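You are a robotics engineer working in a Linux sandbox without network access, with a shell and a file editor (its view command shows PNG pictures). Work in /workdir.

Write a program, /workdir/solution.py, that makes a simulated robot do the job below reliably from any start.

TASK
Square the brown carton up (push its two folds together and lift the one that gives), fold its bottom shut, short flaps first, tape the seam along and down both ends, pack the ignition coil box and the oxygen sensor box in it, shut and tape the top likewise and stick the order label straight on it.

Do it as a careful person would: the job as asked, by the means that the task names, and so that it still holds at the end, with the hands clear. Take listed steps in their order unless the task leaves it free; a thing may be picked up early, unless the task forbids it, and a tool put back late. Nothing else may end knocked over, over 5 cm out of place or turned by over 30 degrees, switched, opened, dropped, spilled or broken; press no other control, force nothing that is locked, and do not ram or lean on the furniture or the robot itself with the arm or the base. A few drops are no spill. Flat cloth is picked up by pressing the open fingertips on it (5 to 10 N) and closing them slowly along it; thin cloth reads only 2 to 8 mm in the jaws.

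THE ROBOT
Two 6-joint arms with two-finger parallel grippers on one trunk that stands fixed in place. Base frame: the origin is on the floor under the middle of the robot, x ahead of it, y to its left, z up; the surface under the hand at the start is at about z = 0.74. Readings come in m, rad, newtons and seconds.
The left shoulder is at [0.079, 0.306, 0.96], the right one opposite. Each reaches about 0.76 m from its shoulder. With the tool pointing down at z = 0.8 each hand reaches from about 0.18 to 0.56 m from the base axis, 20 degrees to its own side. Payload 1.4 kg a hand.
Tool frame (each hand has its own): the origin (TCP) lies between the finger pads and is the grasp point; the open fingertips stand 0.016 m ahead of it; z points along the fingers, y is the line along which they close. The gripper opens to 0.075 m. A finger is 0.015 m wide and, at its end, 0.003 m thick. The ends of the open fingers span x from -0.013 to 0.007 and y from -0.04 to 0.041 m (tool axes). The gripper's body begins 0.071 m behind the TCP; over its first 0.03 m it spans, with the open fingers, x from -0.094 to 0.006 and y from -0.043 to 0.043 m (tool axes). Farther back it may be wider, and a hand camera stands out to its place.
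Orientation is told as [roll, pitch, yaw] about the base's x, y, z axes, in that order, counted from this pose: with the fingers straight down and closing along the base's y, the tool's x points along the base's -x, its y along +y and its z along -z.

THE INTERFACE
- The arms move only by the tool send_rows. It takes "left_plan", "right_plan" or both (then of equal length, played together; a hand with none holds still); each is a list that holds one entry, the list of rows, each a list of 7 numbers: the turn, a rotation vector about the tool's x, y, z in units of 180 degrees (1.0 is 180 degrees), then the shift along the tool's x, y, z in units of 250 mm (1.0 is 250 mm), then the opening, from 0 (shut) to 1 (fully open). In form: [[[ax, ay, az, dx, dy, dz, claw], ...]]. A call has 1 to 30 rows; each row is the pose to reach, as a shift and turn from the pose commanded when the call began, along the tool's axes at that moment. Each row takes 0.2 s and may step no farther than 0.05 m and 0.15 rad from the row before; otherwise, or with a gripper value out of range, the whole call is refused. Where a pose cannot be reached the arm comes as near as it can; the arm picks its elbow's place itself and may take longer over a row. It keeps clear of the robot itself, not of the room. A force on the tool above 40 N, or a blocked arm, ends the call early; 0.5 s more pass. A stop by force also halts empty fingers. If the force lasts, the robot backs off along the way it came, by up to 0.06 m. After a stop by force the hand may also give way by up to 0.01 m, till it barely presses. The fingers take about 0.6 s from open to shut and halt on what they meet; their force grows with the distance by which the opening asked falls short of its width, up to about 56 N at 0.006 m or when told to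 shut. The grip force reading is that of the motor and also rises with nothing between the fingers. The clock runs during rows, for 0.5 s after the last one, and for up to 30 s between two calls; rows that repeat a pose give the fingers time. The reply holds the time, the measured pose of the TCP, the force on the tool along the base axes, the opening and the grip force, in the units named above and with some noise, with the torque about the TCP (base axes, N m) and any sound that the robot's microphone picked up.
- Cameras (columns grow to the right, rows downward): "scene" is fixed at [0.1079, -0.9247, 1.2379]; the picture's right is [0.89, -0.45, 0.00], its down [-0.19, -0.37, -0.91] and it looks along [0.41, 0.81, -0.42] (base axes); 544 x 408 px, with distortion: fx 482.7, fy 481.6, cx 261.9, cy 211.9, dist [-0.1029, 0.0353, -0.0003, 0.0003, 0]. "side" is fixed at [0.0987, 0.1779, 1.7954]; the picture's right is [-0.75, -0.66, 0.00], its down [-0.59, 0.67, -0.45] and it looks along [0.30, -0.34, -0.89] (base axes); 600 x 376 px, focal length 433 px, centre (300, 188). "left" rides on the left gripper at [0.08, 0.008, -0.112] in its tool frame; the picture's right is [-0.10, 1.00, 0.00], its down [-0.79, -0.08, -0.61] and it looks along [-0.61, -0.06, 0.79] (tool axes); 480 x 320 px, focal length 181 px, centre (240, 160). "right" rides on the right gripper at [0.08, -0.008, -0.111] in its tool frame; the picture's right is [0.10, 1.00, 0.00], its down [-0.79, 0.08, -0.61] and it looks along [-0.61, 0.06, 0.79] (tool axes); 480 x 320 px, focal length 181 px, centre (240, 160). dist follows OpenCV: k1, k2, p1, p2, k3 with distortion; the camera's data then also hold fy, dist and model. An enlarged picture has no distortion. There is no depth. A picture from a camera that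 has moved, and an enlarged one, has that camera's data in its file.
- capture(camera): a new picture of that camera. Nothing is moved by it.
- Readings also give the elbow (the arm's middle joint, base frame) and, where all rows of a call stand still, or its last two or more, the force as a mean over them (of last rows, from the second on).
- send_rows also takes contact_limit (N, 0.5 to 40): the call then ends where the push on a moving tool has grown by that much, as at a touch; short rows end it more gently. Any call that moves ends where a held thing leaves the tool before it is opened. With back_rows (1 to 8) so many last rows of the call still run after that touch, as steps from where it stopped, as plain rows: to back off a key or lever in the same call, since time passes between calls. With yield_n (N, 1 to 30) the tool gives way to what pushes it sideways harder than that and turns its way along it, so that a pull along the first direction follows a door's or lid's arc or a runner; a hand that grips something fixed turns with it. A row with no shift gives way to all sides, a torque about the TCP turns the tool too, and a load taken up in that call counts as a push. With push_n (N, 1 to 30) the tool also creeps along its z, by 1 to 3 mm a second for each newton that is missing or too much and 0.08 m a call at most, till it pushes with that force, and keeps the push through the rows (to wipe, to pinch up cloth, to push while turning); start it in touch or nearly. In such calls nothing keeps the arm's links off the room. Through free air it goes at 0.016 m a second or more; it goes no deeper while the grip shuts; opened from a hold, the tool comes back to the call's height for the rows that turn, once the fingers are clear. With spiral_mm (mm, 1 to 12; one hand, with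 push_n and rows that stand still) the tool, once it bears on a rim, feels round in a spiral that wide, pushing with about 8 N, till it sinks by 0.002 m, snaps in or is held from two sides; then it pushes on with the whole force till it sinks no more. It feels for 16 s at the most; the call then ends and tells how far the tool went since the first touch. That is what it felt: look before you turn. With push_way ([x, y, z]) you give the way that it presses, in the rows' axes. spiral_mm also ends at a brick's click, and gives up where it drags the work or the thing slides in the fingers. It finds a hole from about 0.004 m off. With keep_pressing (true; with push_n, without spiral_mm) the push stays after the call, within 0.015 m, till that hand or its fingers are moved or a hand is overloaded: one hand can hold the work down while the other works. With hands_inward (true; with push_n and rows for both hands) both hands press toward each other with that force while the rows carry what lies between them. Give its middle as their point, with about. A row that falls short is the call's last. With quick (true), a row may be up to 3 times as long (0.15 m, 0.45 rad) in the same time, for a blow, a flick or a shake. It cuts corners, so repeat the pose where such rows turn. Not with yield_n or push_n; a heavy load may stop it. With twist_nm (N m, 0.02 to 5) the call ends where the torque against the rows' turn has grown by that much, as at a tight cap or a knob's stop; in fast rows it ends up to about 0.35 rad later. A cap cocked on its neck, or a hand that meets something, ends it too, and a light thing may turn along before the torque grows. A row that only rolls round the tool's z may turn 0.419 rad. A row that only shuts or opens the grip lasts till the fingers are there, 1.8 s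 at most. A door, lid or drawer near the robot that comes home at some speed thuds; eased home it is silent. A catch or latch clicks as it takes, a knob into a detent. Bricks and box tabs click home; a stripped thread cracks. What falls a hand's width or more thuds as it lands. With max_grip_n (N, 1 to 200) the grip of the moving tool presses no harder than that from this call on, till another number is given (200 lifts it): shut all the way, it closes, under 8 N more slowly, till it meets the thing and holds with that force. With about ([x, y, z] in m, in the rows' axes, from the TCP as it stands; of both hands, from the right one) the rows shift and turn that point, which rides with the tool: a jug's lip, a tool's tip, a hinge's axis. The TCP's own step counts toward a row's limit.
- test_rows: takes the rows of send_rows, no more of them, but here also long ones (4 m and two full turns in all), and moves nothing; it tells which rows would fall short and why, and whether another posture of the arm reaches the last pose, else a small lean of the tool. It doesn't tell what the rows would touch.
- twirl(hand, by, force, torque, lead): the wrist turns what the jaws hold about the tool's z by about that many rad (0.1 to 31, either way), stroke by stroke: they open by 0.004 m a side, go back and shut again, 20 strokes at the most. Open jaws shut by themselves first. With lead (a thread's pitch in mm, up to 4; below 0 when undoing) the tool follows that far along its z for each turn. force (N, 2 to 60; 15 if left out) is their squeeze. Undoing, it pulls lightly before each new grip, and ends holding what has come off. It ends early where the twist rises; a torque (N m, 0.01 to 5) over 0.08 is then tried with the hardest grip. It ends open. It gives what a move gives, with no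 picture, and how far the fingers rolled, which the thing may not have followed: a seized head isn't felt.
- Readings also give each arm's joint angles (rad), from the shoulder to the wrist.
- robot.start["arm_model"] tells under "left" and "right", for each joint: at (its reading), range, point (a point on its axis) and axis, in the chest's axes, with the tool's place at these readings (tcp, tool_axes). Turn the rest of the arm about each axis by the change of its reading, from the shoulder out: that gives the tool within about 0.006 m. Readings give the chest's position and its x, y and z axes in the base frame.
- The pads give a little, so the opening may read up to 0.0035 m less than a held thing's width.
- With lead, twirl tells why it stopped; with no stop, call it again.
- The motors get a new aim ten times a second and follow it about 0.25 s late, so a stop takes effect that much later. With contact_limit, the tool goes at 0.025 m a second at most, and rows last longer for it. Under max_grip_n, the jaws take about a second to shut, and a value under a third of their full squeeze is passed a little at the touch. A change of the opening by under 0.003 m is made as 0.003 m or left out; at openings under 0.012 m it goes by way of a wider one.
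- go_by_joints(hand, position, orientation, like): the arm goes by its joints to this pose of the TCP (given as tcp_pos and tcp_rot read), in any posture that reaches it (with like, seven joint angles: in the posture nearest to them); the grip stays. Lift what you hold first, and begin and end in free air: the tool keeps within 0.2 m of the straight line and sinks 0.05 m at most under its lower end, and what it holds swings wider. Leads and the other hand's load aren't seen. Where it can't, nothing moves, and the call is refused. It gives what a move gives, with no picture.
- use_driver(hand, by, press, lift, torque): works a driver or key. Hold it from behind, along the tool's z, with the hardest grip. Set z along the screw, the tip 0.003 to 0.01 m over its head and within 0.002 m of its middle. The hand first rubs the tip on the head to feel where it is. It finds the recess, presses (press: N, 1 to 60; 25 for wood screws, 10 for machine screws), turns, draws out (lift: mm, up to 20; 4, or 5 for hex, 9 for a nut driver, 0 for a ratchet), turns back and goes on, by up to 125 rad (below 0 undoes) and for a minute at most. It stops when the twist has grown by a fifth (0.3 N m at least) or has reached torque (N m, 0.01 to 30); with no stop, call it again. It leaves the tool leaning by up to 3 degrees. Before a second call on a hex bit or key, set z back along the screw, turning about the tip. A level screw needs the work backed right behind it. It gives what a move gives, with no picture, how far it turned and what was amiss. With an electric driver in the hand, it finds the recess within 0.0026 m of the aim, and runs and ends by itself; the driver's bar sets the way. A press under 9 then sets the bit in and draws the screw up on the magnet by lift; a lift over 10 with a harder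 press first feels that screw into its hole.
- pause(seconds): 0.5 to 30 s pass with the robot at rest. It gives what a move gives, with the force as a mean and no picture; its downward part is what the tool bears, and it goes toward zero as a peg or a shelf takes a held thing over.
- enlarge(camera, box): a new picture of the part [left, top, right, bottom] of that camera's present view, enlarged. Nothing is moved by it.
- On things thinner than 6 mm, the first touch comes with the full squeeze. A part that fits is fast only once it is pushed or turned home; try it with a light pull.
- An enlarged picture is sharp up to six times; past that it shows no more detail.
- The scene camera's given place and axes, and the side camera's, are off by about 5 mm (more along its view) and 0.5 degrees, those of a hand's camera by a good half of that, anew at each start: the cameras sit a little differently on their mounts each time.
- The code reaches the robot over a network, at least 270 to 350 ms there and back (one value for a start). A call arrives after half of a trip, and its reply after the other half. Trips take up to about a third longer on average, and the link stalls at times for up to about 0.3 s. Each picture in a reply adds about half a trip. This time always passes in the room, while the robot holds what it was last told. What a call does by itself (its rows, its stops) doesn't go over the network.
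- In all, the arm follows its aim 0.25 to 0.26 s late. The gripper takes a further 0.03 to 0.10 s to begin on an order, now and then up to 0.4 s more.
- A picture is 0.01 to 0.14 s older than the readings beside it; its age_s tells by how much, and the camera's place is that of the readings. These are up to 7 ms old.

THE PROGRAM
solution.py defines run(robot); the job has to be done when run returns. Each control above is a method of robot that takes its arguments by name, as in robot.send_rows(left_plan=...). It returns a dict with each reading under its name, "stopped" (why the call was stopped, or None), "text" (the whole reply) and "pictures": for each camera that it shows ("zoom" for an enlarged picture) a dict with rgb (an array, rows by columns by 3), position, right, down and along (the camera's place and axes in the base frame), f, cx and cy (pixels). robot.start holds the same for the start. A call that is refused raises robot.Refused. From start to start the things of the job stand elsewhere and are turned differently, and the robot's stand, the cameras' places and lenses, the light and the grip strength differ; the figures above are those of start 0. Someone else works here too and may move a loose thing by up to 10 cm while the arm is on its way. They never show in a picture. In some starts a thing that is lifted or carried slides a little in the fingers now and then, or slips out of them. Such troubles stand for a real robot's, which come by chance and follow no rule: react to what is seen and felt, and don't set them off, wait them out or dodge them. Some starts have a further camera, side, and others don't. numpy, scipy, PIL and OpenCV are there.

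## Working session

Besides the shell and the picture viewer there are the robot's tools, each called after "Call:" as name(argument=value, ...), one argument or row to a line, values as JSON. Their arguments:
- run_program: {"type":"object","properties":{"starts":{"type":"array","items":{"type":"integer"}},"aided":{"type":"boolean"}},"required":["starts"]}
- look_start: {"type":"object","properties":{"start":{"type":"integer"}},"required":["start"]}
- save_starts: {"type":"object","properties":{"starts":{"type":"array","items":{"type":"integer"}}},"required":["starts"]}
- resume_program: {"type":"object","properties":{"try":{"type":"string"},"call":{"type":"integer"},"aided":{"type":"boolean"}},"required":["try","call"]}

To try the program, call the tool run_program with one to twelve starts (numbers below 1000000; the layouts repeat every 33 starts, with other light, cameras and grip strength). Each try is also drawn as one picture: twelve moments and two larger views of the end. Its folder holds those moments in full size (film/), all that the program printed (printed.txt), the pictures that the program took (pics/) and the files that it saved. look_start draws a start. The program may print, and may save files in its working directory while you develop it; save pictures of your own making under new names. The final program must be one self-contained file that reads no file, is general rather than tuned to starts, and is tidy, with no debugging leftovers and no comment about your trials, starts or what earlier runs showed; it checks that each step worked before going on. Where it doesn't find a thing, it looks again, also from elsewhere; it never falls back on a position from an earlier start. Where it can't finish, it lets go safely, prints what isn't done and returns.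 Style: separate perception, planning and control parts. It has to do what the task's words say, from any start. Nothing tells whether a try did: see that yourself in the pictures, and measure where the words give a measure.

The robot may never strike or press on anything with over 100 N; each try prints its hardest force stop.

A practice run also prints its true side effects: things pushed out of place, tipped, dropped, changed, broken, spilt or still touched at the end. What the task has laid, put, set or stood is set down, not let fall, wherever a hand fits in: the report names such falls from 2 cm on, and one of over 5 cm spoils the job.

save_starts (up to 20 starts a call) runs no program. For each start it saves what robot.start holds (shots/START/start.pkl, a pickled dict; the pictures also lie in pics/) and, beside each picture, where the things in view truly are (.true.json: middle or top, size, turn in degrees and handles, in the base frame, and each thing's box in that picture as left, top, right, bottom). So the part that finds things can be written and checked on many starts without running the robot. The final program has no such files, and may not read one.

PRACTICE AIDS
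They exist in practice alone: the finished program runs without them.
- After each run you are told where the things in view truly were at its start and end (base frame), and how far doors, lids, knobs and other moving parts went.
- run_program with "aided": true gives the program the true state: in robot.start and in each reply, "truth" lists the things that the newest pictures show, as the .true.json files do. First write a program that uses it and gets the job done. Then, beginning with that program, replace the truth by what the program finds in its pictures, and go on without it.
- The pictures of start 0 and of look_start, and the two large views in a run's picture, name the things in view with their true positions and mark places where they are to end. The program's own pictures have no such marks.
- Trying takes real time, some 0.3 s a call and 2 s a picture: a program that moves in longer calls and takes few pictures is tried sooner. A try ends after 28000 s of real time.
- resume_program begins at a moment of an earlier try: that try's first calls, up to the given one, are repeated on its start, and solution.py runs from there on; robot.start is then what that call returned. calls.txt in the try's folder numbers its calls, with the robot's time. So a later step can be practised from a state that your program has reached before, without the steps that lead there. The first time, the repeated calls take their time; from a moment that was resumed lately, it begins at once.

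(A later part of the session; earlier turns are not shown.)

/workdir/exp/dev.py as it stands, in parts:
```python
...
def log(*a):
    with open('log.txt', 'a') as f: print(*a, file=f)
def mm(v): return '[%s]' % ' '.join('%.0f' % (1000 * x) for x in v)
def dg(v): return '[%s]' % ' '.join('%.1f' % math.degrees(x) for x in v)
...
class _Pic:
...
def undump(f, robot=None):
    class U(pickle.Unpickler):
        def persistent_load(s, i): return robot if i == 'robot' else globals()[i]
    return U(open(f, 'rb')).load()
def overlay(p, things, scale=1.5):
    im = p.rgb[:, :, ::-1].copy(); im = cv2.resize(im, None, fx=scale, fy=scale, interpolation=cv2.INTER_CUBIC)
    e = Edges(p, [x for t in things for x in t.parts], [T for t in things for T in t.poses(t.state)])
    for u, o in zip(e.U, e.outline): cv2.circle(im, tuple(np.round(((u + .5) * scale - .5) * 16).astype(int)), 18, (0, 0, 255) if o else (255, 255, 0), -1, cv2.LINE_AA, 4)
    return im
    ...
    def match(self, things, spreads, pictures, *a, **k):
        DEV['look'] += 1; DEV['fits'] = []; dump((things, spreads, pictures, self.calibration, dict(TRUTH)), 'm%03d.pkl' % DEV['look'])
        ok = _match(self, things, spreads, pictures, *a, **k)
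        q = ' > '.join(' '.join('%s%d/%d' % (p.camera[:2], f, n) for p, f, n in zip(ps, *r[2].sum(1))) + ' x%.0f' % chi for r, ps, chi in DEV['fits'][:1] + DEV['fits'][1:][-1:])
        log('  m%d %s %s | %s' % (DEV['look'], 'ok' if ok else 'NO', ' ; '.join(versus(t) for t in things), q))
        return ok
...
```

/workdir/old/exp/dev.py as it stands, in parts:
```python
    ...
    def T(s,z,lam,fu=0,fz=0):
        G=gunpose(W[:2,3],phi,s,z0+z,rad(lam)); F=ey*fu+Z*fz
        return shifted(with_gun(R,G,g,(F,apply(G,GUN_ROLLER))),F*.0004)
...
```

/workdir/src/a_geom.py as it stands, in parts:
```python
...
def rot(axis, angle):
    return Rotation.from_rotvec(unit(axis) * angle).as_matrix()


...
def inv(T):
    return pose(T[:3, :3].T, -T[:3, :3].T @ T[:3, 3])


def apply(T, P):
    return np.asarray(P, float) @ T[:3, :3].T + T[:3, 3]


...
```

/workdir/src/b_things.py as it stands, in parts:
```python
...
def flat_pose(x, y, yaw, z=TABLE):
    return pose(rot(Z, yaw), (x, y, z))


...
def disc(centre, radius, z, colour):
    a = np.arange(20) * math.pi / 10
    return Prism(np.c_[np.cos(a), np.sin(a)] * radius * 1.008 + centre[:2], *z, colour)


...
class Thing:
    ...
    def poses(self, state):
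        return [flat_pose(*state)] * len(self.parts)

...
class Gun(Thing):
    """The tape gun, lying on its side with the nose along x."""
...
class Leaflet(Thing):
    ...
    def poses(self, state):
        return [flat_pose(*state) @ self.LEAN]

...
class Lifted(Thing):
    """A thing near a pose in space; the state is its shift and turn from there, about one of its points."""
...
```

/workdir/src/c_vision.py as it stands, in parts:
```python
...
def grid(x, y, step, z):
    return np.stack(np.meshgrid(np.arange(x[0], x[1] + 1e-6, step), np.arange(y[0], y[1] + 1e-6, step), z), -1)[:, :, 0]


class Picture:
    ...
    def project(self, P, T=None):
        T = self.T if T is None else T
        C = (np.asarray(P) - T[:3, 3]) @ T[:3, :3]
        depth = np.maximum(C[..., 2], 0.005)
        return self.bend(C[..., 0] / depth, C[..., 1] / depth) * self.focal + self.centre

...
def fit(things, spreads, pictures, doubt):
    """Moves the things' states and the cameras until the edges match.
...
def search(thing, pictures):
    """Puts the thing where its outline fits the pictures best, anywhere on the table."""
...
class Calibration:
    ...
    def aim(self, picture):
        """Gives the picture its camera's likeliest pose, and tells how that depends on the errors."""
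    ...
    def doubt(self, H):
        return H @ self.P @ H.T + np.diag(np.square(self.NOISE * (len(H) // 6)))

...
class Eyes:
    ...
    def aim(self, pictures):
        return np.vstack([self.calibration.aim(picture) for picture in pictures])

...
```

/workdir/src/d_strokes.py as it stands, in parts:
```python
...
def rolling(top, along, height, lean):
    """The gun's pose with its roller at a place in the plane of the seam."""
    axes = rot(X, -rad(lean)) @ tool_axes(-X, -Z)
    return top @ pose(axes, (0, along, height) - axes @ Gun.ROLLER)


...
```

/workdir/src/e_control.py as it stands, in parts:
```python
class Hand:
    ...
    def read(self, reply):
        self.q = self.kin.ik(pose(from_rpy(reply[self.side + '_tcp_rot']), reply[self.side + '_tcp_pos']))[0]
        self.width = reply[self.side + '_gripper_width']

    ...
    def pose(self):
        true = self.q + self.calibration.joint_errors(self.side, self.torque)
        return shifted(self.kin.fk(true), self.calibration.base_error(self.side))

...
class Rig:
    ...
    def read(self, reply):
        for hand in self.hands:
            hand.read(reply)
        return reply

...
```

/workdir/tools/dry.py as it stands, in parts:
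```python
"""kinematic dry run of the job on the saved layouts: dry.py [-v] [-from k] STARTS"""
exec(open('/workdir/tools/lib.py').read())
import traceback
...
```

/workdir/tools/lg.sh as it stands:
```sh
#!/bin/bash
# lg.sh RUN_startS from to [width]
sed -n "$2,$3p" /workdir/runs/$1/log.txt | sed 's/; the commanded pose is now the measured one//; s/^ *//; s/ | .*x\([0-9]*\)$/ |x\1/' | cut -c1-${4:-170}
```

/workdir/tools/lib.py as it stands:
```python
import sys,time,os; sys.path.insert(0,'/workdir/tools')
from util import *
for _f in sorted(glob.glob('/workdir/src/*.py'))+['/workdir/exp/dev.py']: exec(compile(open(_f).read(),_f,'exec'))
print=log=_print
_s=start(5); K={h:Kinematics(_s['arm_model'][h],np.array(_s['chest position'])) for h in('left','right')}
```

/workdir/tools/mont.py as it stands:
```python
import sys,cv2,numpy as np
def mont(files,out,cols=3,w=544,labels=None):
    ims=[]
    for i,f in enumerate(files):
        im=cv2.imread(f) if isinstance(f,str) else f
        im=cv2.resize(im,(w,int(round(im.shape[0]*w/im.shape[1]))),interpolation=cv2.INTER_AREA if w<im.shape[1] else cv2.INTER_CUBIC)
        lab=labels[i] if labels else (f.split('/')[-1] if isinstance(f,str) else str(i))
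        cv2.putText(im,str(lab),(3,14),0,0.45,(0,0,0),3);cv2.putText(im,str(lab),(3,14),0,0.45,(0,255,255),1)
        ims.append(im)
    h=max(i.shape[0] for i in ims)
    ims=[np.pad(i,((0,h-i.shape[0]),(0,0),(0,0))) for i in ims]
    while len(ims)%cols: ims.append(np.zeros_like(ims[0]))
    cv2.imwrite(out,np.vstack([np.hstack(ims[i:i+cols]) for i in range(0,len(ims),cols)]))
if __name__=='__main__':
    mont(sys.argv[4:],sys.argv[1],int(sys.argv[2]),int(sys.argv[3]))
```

View /workdir/view/a.png

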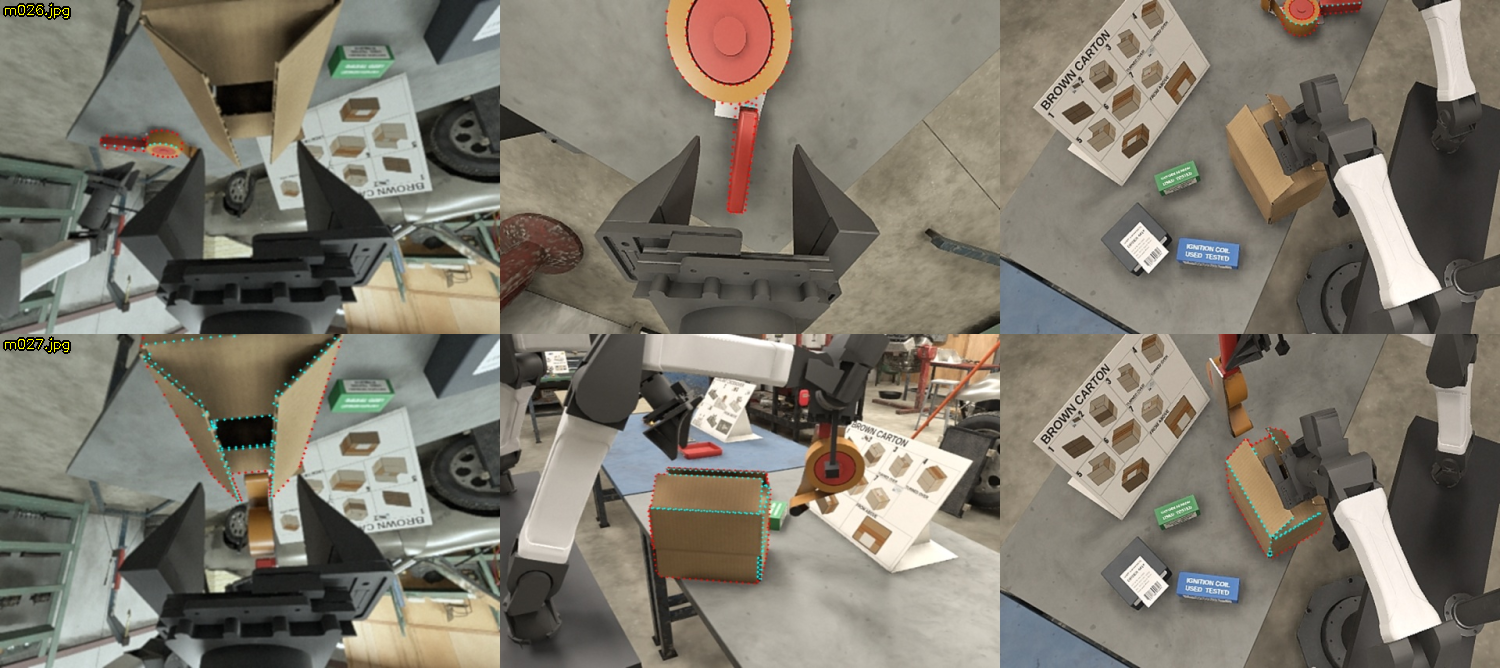

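```bash
cd /workdir
cat > /tmp/t.py <<'E'
exec(open('/workdir/tools/lib.py').read())
import re
rows=[]
for s in (17,2,10,24,7,8):
    L=open('/workdir/runs/062_start%d/log.txt'%s).read().split('\n'); i=[k for k,l in enumerate(L) if 'tape:1742' in l][0]
    n=int(re.search(r'm(\d+)',[l for l in L[i+1:i+4] if l.startswith('  m')][0]).group(1))
    things,sp,pics,cal,tr=undump('/workdir/runs/062_start%d/m%03d.pkl'%(s,n)); c=things[0]; top=c.top; G=rolling(top,-.16,-.02,-3)
    g=Lifted(Gun(),G,Gun.handle); H=np.vstack([cal.aim(p) for p in pics])
    r=fit([c,g],[sp[0],[.004]*3+[.06]*3],pics,cal.doubt(H)); T=g.poses(g.state)[0]
    print(s,[p.camera for p in pics],mm(g.state[:3]),dg(g.state[3:]),'roller',mm(apply(inv(top)@T,Gun.ROLLER)-(0,-.16,-.02)),'roll',mm(apply(inv(top)@T,Gun.ROLL)-apply(inv(top)@G,Gun.ROLL)),r[2][:,1].T.tolist())
    g.parts=g.parts+[disc(Gun.ROLLER,.012,(.003,.055),'dark')]; g.state=g.state*0
    for p in pics:
        if p.camera in('scene','side') and len(rows)<10:
            im=overlay(p,[g],3); u=(p.project(apply(G,(.08,-.02,.03)))*3).astype(int)+300; im=cv2.copyMakeBorder(im,300,300,300,300,0); rows.append(cv2.putText(im[u[1]-190:u[1]+190,u[0]-150:u[0]+150].copy(),str(s),(2,18),0,.7,(0,255,0),2))
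rows+=[rows[0]*0]*(-len(rows)%5)
cv2.imwrite('/workdir/view/a.png',np.vstack([np.hstack(rows[i:i+5]) for i in range(0,len(rows),5)]))
E
python3 /tmp/t.py
```

```text
17 ['left', 'scene', 'side'] [-1 3 1] [0.2 0.8 2.4] roller [2 -11 -1] roll [0 -7 2] [[15.0, 32.0], [28.0, 36.0], [15.0, 29.0]]
2 ['left', 'side', 'scene'] [-1 5 3] [0.9 0.4 1.3] roller [-1 -9 -1] roll [-3 -7 1] [[20.0, 31.0], [15.0, 20.0], [13.0, 18.0]]
10 ['left', 'side'] [-0 4 3] [2.3 -0.5 2.8] roller [-3 -13 -2] roll [-5 -8 1] [[18.0, 31.0], [16.0, 20.0]]
24 ['left', 'scene', 'side'] [0 3 3] [0.5 0.3 1.5] roller [-1 -8 -2] roll [-2 -6 -0] [[17.0, 32.0], [24.0, 36.0], [17.0, 29.0]]
7 ['left', 'scene', 'side'] [4 2 4] [-0.8 0.4 2.0] roller [-3 -9 -5] roll [-3 -5 -3] [[16.0, 31.0], [48.0, 50.0], [9.0, 26.0]]
8 ['left', 'scene', 'side'] [-1 6 4] [-0.9 -0.1 2.5] roller [-5 -15 -1] roll [-4 -10 1] [[18.0, 29.0], [22.0, 26.0], [12.0, 25.0]]
```

View /workdir/view/a.png

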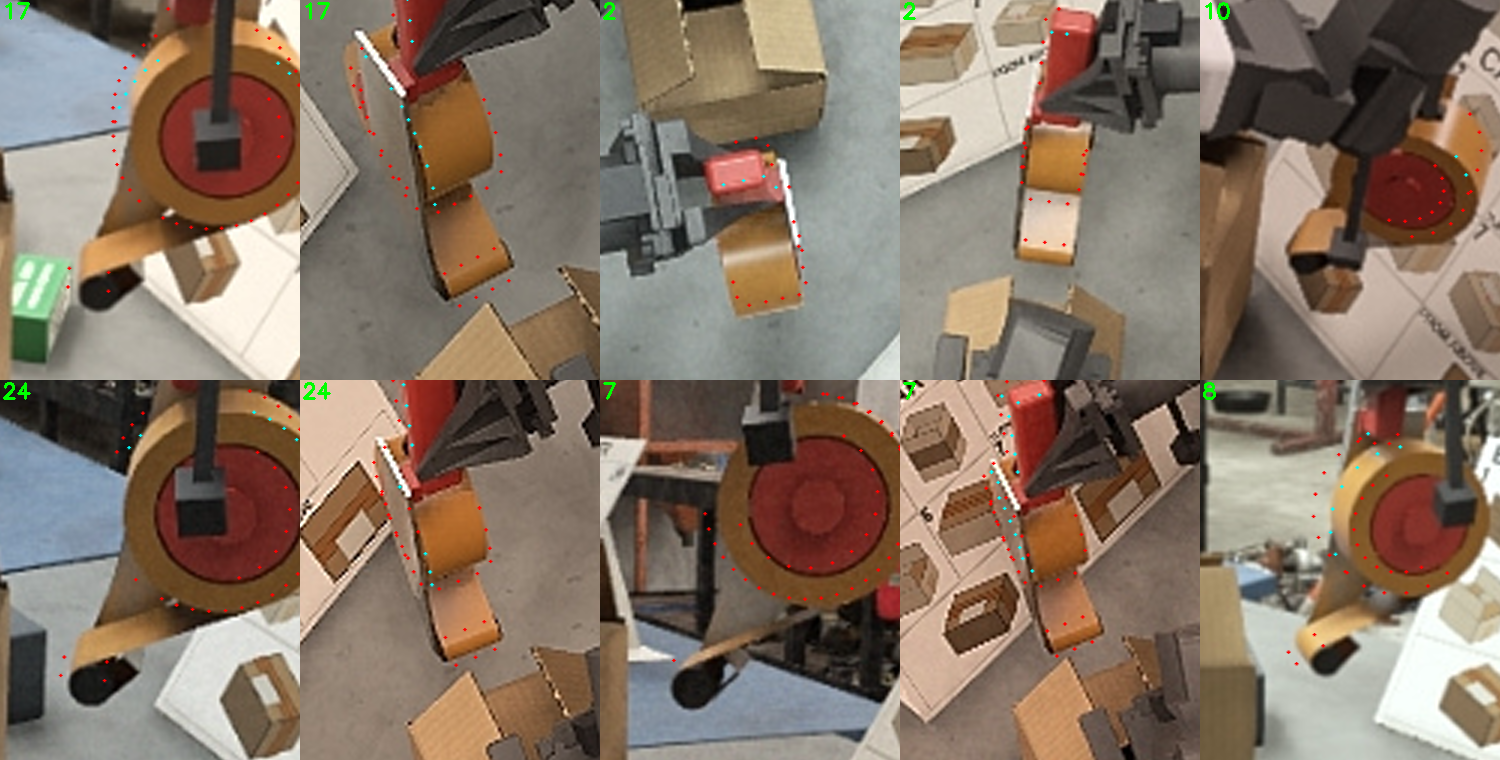

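```bash
cd /workdir && cat > /tmp/t.py <<'E'
exec(open('/workdir/tools/lib.py').read())
import re
class G2(Thing):
    def poses(s,x):
        F=flat_pose(*x[:3]); return [F,F,F@pose(rot(Z,x[5]),(x[3],x[4],0))]
ims=[]
for s in (1,3,4,17,10,24,7,8,29):
    L=open('/workdir/runs/062_start%d/log.txt'%s).read().split('\n')
    ns=[int(re.search(r'm(\d+)',l).group(1)) for l in L if re.match(r'  m\d+ ok gun',l)][1:3]
    for n in ns:
        things,sp,pics,cal,tr=undump('/workdir/runs/062_start%d/m%03d.pkl'%(s,n)); g0=things[0]
        H=np.vstack([cal.aim(p) for p in pics]); fit([g0],sp,pics,cal.doubt(H))
        g=G2('g',g0.parts,np.r_[g0.state,0,0,0]); H=np.vstack([cal.aim(p) for p in pics])
        r=fit([g],[[.004,.004,.08,.005,.01,0]],pics,cal.doubt(H)); t=tr.get('red tape gun')
        print(s,n,mm(g.state[3:5]),dg([g.state[2],g0.state[2]]),t and t['yaw'],r[2][:,0].T.astype(int).tolist())
        if n==ns[0] and len(ims)<6:
            p=[p for p in pics if p.camera=='right'][0]
            P=apply(g.frame,grid((-.17,.18),(-.08,.08),.0005,.052))[::-1]; U=p.project(P).astype(np.float32)
            im=cv2.remap(p.rgb[:,:,::-1].copy(),U[...,0],U[...,1],cv2.INTER_CUBIC)
            for x in np.arange(-.16,.18,.02):
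                for y in np.arange(-.06,.07,.02): cv2.circle(im,(round((x+.17)/.0005),round((.08-y)/.0005)),1+(abs(x)+abs(y)<.001),(0,255,0),-1)
            cv2.circle(im,(round((.1415+.17)/.0005),round((.08+.0505)/.0005)),24,(255,255,0),1); ims.append(im)
cv2.imwrite('/workdir/view/a.png',np.vstack([np.hstack(ims[i:i+2]) for i in range(0,6,2)]))
E
python3 /tmp/t.py
```

```text
1 8 [-3 -6] [-17.6 -15.1] -18.0 [[78, 86], [56, 59], [37, 38]]
1 9 [-6 -6] [24.5 26.7] 25.0 [[72, 88], [47, 49], [36, 38]]
3 8 [-5 -7] [8.5 11.1] 8.0 [[25, 26], [90, 98], [48, 48]]
3 9 [-5 -7] [25.3 27.7] 25.0 [[74, 84], [43, 45]]
4 8 [-3 -7] [14.6 17.1] 14.0 [[30, 30], [77, 88], [50, 58]]
4 9 [-6 -6] [25.0 27.1] 24.0 [[74, 84], [34, 36]]
17 8 [-4 -7] [-3.9 -0.9] -4.0 [[86, 96], [42, 42]]
17 9 [-6 -6] [25.5 27.9] 25.0 [[67, 78], [41, 43]]
10 9 [-4 -7] [7.9 10.6] 8.0 [[78, 86], [48, 48]]
10 10 [-6 -6] [25.3 27.6] 25.0 [[75, 82], [47, 48]]
24 8 [-5 -7] [21.7 24.9] 21.0 [[67, 74], [56, 57]]
24 9 [-3 -7] [24.6 26.3] 24.0 [[76, 82], [53, 56]]
7 8 [-6 -6] [10.5 13.0] 10.0 [[70, 80], [41, 42]]
7 9 [-7 -7] [25.3 27.5] 25.0 [[74, 84], [38, 40]]
8 8 [-4 -7] [-14.1 -11.1] -14.0 [[80, 90], [46, 46], [28, 29]]
8 9 [-0 -7] [25.4 27.6] 25.0 [[70, 80], [47, 47], [46, 48]]
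29 8 [-3 -6] [-9.6 -7.3] -10.0 [[69, 85], [43, 53]]
29 9 [-4 -6] [25.1 26.7] 25.0 [[66, 78], [33, 34], [23, 24]]
```

View /workdir/view/a.png

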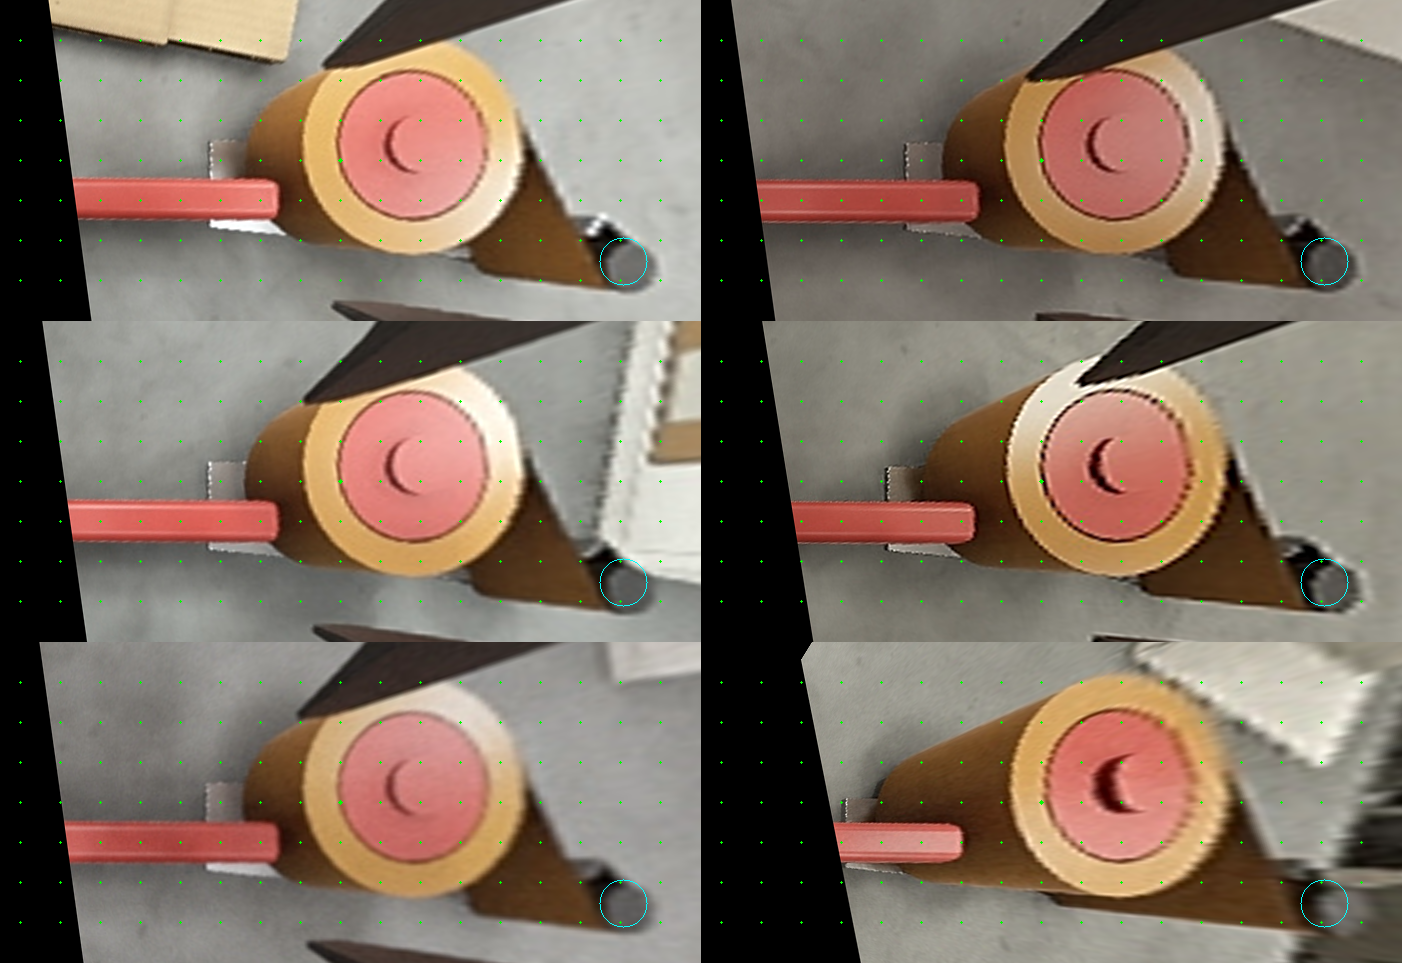

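```bash
cd /workdir && for s in 8 10 7; do awk '/^STEP 10/,/^STEP 11/' runs/062_start$s/log.txt | grep -A2 'tape:1742' | cut -c1-150; done; echo; tools/lg.sh 062_start8 33 48 150; tools/lg.sh 062_start8 53 57 150
```

```text
    . 498 c213 tape:1742 |r [591 -226 1081] e[5 0 -3] F[3 -0 -3] w21.8 C[366 -169 866] -39 t90 lw=89 fb=41 rb=87 bb=45 lb=87
  m43 ok carton [413 -109] [51.6 89.1 41.6 89.5 45.9 85.9] E[-2 -0 -1] 1 t90 lw=89 fb=41 rb=87 bb=45 lb=87 | le60/71 sc61/66 si43/44 x1
   TEXT send_rows ['stops so far: 1, the hardest at 40 N']
    . 420 c160 tape:1742 |r [591 -220 1080] e[1 -0 -4] F[2 -0 -4] w21.7 C[376 -163 866] -38 t90 lw=89 fb=40 rb=87 bb=46 lb=87
  m28 ok carton [418 -106] [52.0 89.2 40.9 88.9 45.5 85.8] E[-6 -4 -1] 0 t90 lw=89 fb=40 rb=87 bb=46 lb=87 | le57/69 si44/44 x1
    . 429 c163 tape:1745 |l [365 -70 921] e[-5 -0 1] F[-1 0 20] w29.9 C[376 -162 866] -38 t90 lw=89 fb=90 rb=90 bb=90 lb=90
    . 428 c172 tape:1742 |r [586 -221 1078] e[-3 1 -6] F[4 -2 -2] w21.8 C[377 -165 866] -38 t90 lw=89 fb=41 rb=88 bb=46 lb=88
  m29 ok carton [417 -108] [52.0 88.8 41.2 89.3 45.9 86.5] E[-9 -2 -1] -0 t90 lw=89 fb=41 rb=88 bb=46 lb=88 | le49/68 sc117/118 si36/36 x2
    . 436 c176 tape:1745 |l [364 -71 920] e[-6 -0 0] F[0 0 21] w31.4 C[377 -165 866] -38 t90 lw=89 fb=90 rb=90 bb=90 lb=90

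. 77 c39 put:1527 |l [399 141 761] e[-2 1 -0] F[0 1 -0] w50.9 C[452 -275 742] -105 t0 lw=2
. 79 c40 release:1521 |l [401 140 761] e[-0 0 -0] F[-1 0 1] w74.9 C[452 -275 742] -105 t0 lw=2
. 81 c41 put:1530 |l [402 140 842] e[1 0 -1] F[0 -0 -1] w74.9 C[452 -275 742] -105 t0 lw=2
m11 ok coil [397 140] [-14.4] E[-2 -2] 1 t0 |x0
. 86 c45 take:1509 |l [475 -80 851] e[-0 -1 2] F[1 0 0] w74.9 C[452 -275 742] -105 t0 lw=2
m12 ok sensor [472 -75] [-52.8] E[-4 -0] 0 t0 |x1
. 89 c49 take:1512 |l [476 -78 761] e[1 1 2] F[-2 0 1] w74.9 C[452 -275 742] -105 t0 lw=2
. 93 c50 take:1513 |l [474 -77 757] e[-1 2 -2] F[-2 2 0] w43.9 C[452 -275 742] -105 t0 lw=2
. 95 c51 take:1518 |l [473 -77 779] e[-2 2 -9] F[-0 0 -2] w43.9 C[452 -275 742] -105 t0 lw=2
. 100 c52 put:1526 |l [578 109 815] e[15 -6 27] F[-1 0 6] w43.9 C[452 -275 742] -105 t0 lw=2
. 102 c53 put:1527 |l [567 116 784] e[4 1 27] F[-3 3 15] w44.2 C[452 -275 742] -105 t0 lw=2
. 104 c54 release:1521 |l [548 124 737] e[-14 9 -20] F[-3 1 7] w74.9 C[452 -275 742] -105 t0 lw=2
. 106 c55 put:1530 |l [545 127 807] e[-17 11 -32] F[-2 -0 -1] w74.9 C[452 -275 742] -105 t0 lw=2
m13 NO sensor [560 120] [-60.0] E[-8 9] -5 t46 |x3
m14 NO sensor [571 99] [-60.0] E[3 -12] -5 t46 |x2
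PRINT Trying to make room: the oxygen sensor box is not to be seen [('make_room', 1588), ('carry', 1541), ('confirm', 1449), ('see', 1443)]
. 119 c62 look_round:1462 |r [319 -426 1050] e[-1 0 0] F[-1 -0 -1] w74.9 C[452 -275 742] -105 t0 lw=2
. 124 c67 look_round:1462 |l [356 20 1057] e[1 1 -3] F[-1 1 -2] w74.9 lw=2
. 126 c68 look_round:1462 |r [373 -445 1034] e[-0 -1 -1] F[-0 3 -1] w74.9 lw=2
m15 ok carton [428 -346] [-14.9 2.8 -0.0 -0.0 0.0 -0.0] E[-4 1 1] lw=2 |x1
m16 ok coil [397 142] [-14.5] E[-2 -0] 1 t0 |x1
```

```bash
cd /workdir && grep -m1 'm7 ' runs/062_start8/log.txt | cut -c1-330; tools/lg.sh 062_start29 18 36 190; tools/lg.sh 062_start24 24 31 150;  python3 tools/mont.py view/a.png 1 1400 runs/062_start8/m013.jpg runs/062_start24/m010.jpg
```

```text
  m7 ok carton [428 -346] [-14.8 2.6 -0.0 -0.0 0.0 0.0] E[-4 2 1] 0 t0 lw=2 ; coil [390 82] [-91.2] E[-4 0] -0 t0 ; sensor [472 -74] [-52.5] E[-4 1] 0 t0 ; label [616 22] [-40.7] E[-5 2] 0 t0 ; gun [560 -676] [-11.8] E[-1 3] 2 t0 ; leaflet [738 -335] [-6.9] | sc303/343 ri180/206 le196/224 si338/373 sc297/339 ri191/219 le205/228 
. 38 c20 take:1513 |r [471 -650 753] e[-3 -1 -0] F[-0 -1 0] w21.8 C[502 -283 742] -89 t0 lw=2
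. 40 c21 take:1518 |r [471 -650 779] e[-3 -1 -5] F[-1 2 -6] w21.8 C[502 -283 742] -89 t0 lw=2
. 43 c22 put:1526 |r [430 -685 787] e[-1 -1 4] F[-1 1 -3] w21.8 C[502 -283 742] -89 t0
. 45 c23 put:1527 |r [430 -686 754] e[-1 -2 2] F[1 -3 5] w21.8 C[502 -283 742] -89 t0
. 47 c24 release:1521 |r [428 -684 744] e[-3 1 -7] F[-1 2 0] w74.9 C[502 -283 742] -89 t0
. 49 c25 put:1530 |r [429 -683 827] e[-3 1 -7] F[5 -4 1] w74.9 C[502 -283 742] -89 t0
m9 ok gun [470 -646] [26.7] E[0 1] 2 t0 |x2
STEP 2 make room t=49 call=28 real=93
. 56 c29 take:1509 |r [600 -13 838] e[-5 1 -13] F[0 0 -1] w74.9 C[502 -283 742] -89 t0 lw=2
m10 ok sensor [599 -13] [10.6] E[1 1] -0 t0 |x1
. 60 c33 take:1512 |r [613 -9 770] e[5 3 10] F[-1 -1 0] w74.9 lw=2
. 64 c34 take:1513 |r [613 -11 769] e[5 1 8] F[0 1 0] w44.2 lw=2
. 65 c35 take:1518 |r [609 -13 791] e[2 -1 0] F[-0 1 -3] w44.2 lw=2
TEXT send_rows ['right hand out of reach, approached as far as the arm can: row 17 (row 17: the arm would meet the other arm; short by 0.029 m and 0.052 rad)']
. 77 c38 put:1526 |r [540 98 900] e[-1 -2 -3] F[-0 0 -1] w43.6 lw=2
PRINT Trying to make room: an arm fell short of its aim [('make_room', 1588), ('carry', 1540), ('put', 1526), ('travel', 1431)]
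TEXT send_rows ['right hand out of reach, approached as far as the arm can: row 1 (row 1: the arm would meet the other arm; short by 0.016 m and 0.017 rad)']
. 79 c40 let_go:1472 |r [537 93 894] e[-3 -4 -7] F[-2 -2 -2] w43.6 lw=2
. 82 c41 look_round:1462 |l [307 176 1090] e[-3 1 1] F[0 1 0] w74.9 lw=2
m9 ok gun [487 -632] [26.3] E[-2 2] 2 t0 |x3
STEP 2 make room t=53 call=27 real=105
. 58 c28 watch:1438 |r [332 -289 1021] e[-0 -0 -3] F[0 -1 0] w75.0 C[464 -144 742] -12 t0 lw=2
. 61 c29 take:1509 |l [379 105 857] e[1 1 4] F[-1 -0 0] w75.0 C[464 -144 742] -12 t0 lw=2
m10 ok coil [375 106] [-91.8] E[-5 1] 0 t0 |x5
. 64 c33 take:1512 |l [374 105 762] e[-1 -0 -1] F[2 -0 0] w75.0 C[464 -144 742] -12 t0 lw=2
. 70 c34 take:1513 |l [373 107 760] e[-2 2 -3] F[0 -0 1] w0.0 C[464 -144 742] -12 t0 lw=2
PRINT Trying to make room: the ignition coil box is not in the jaws [('make_room', 1588), ('carry', 1539), ('take', 1515)]
```

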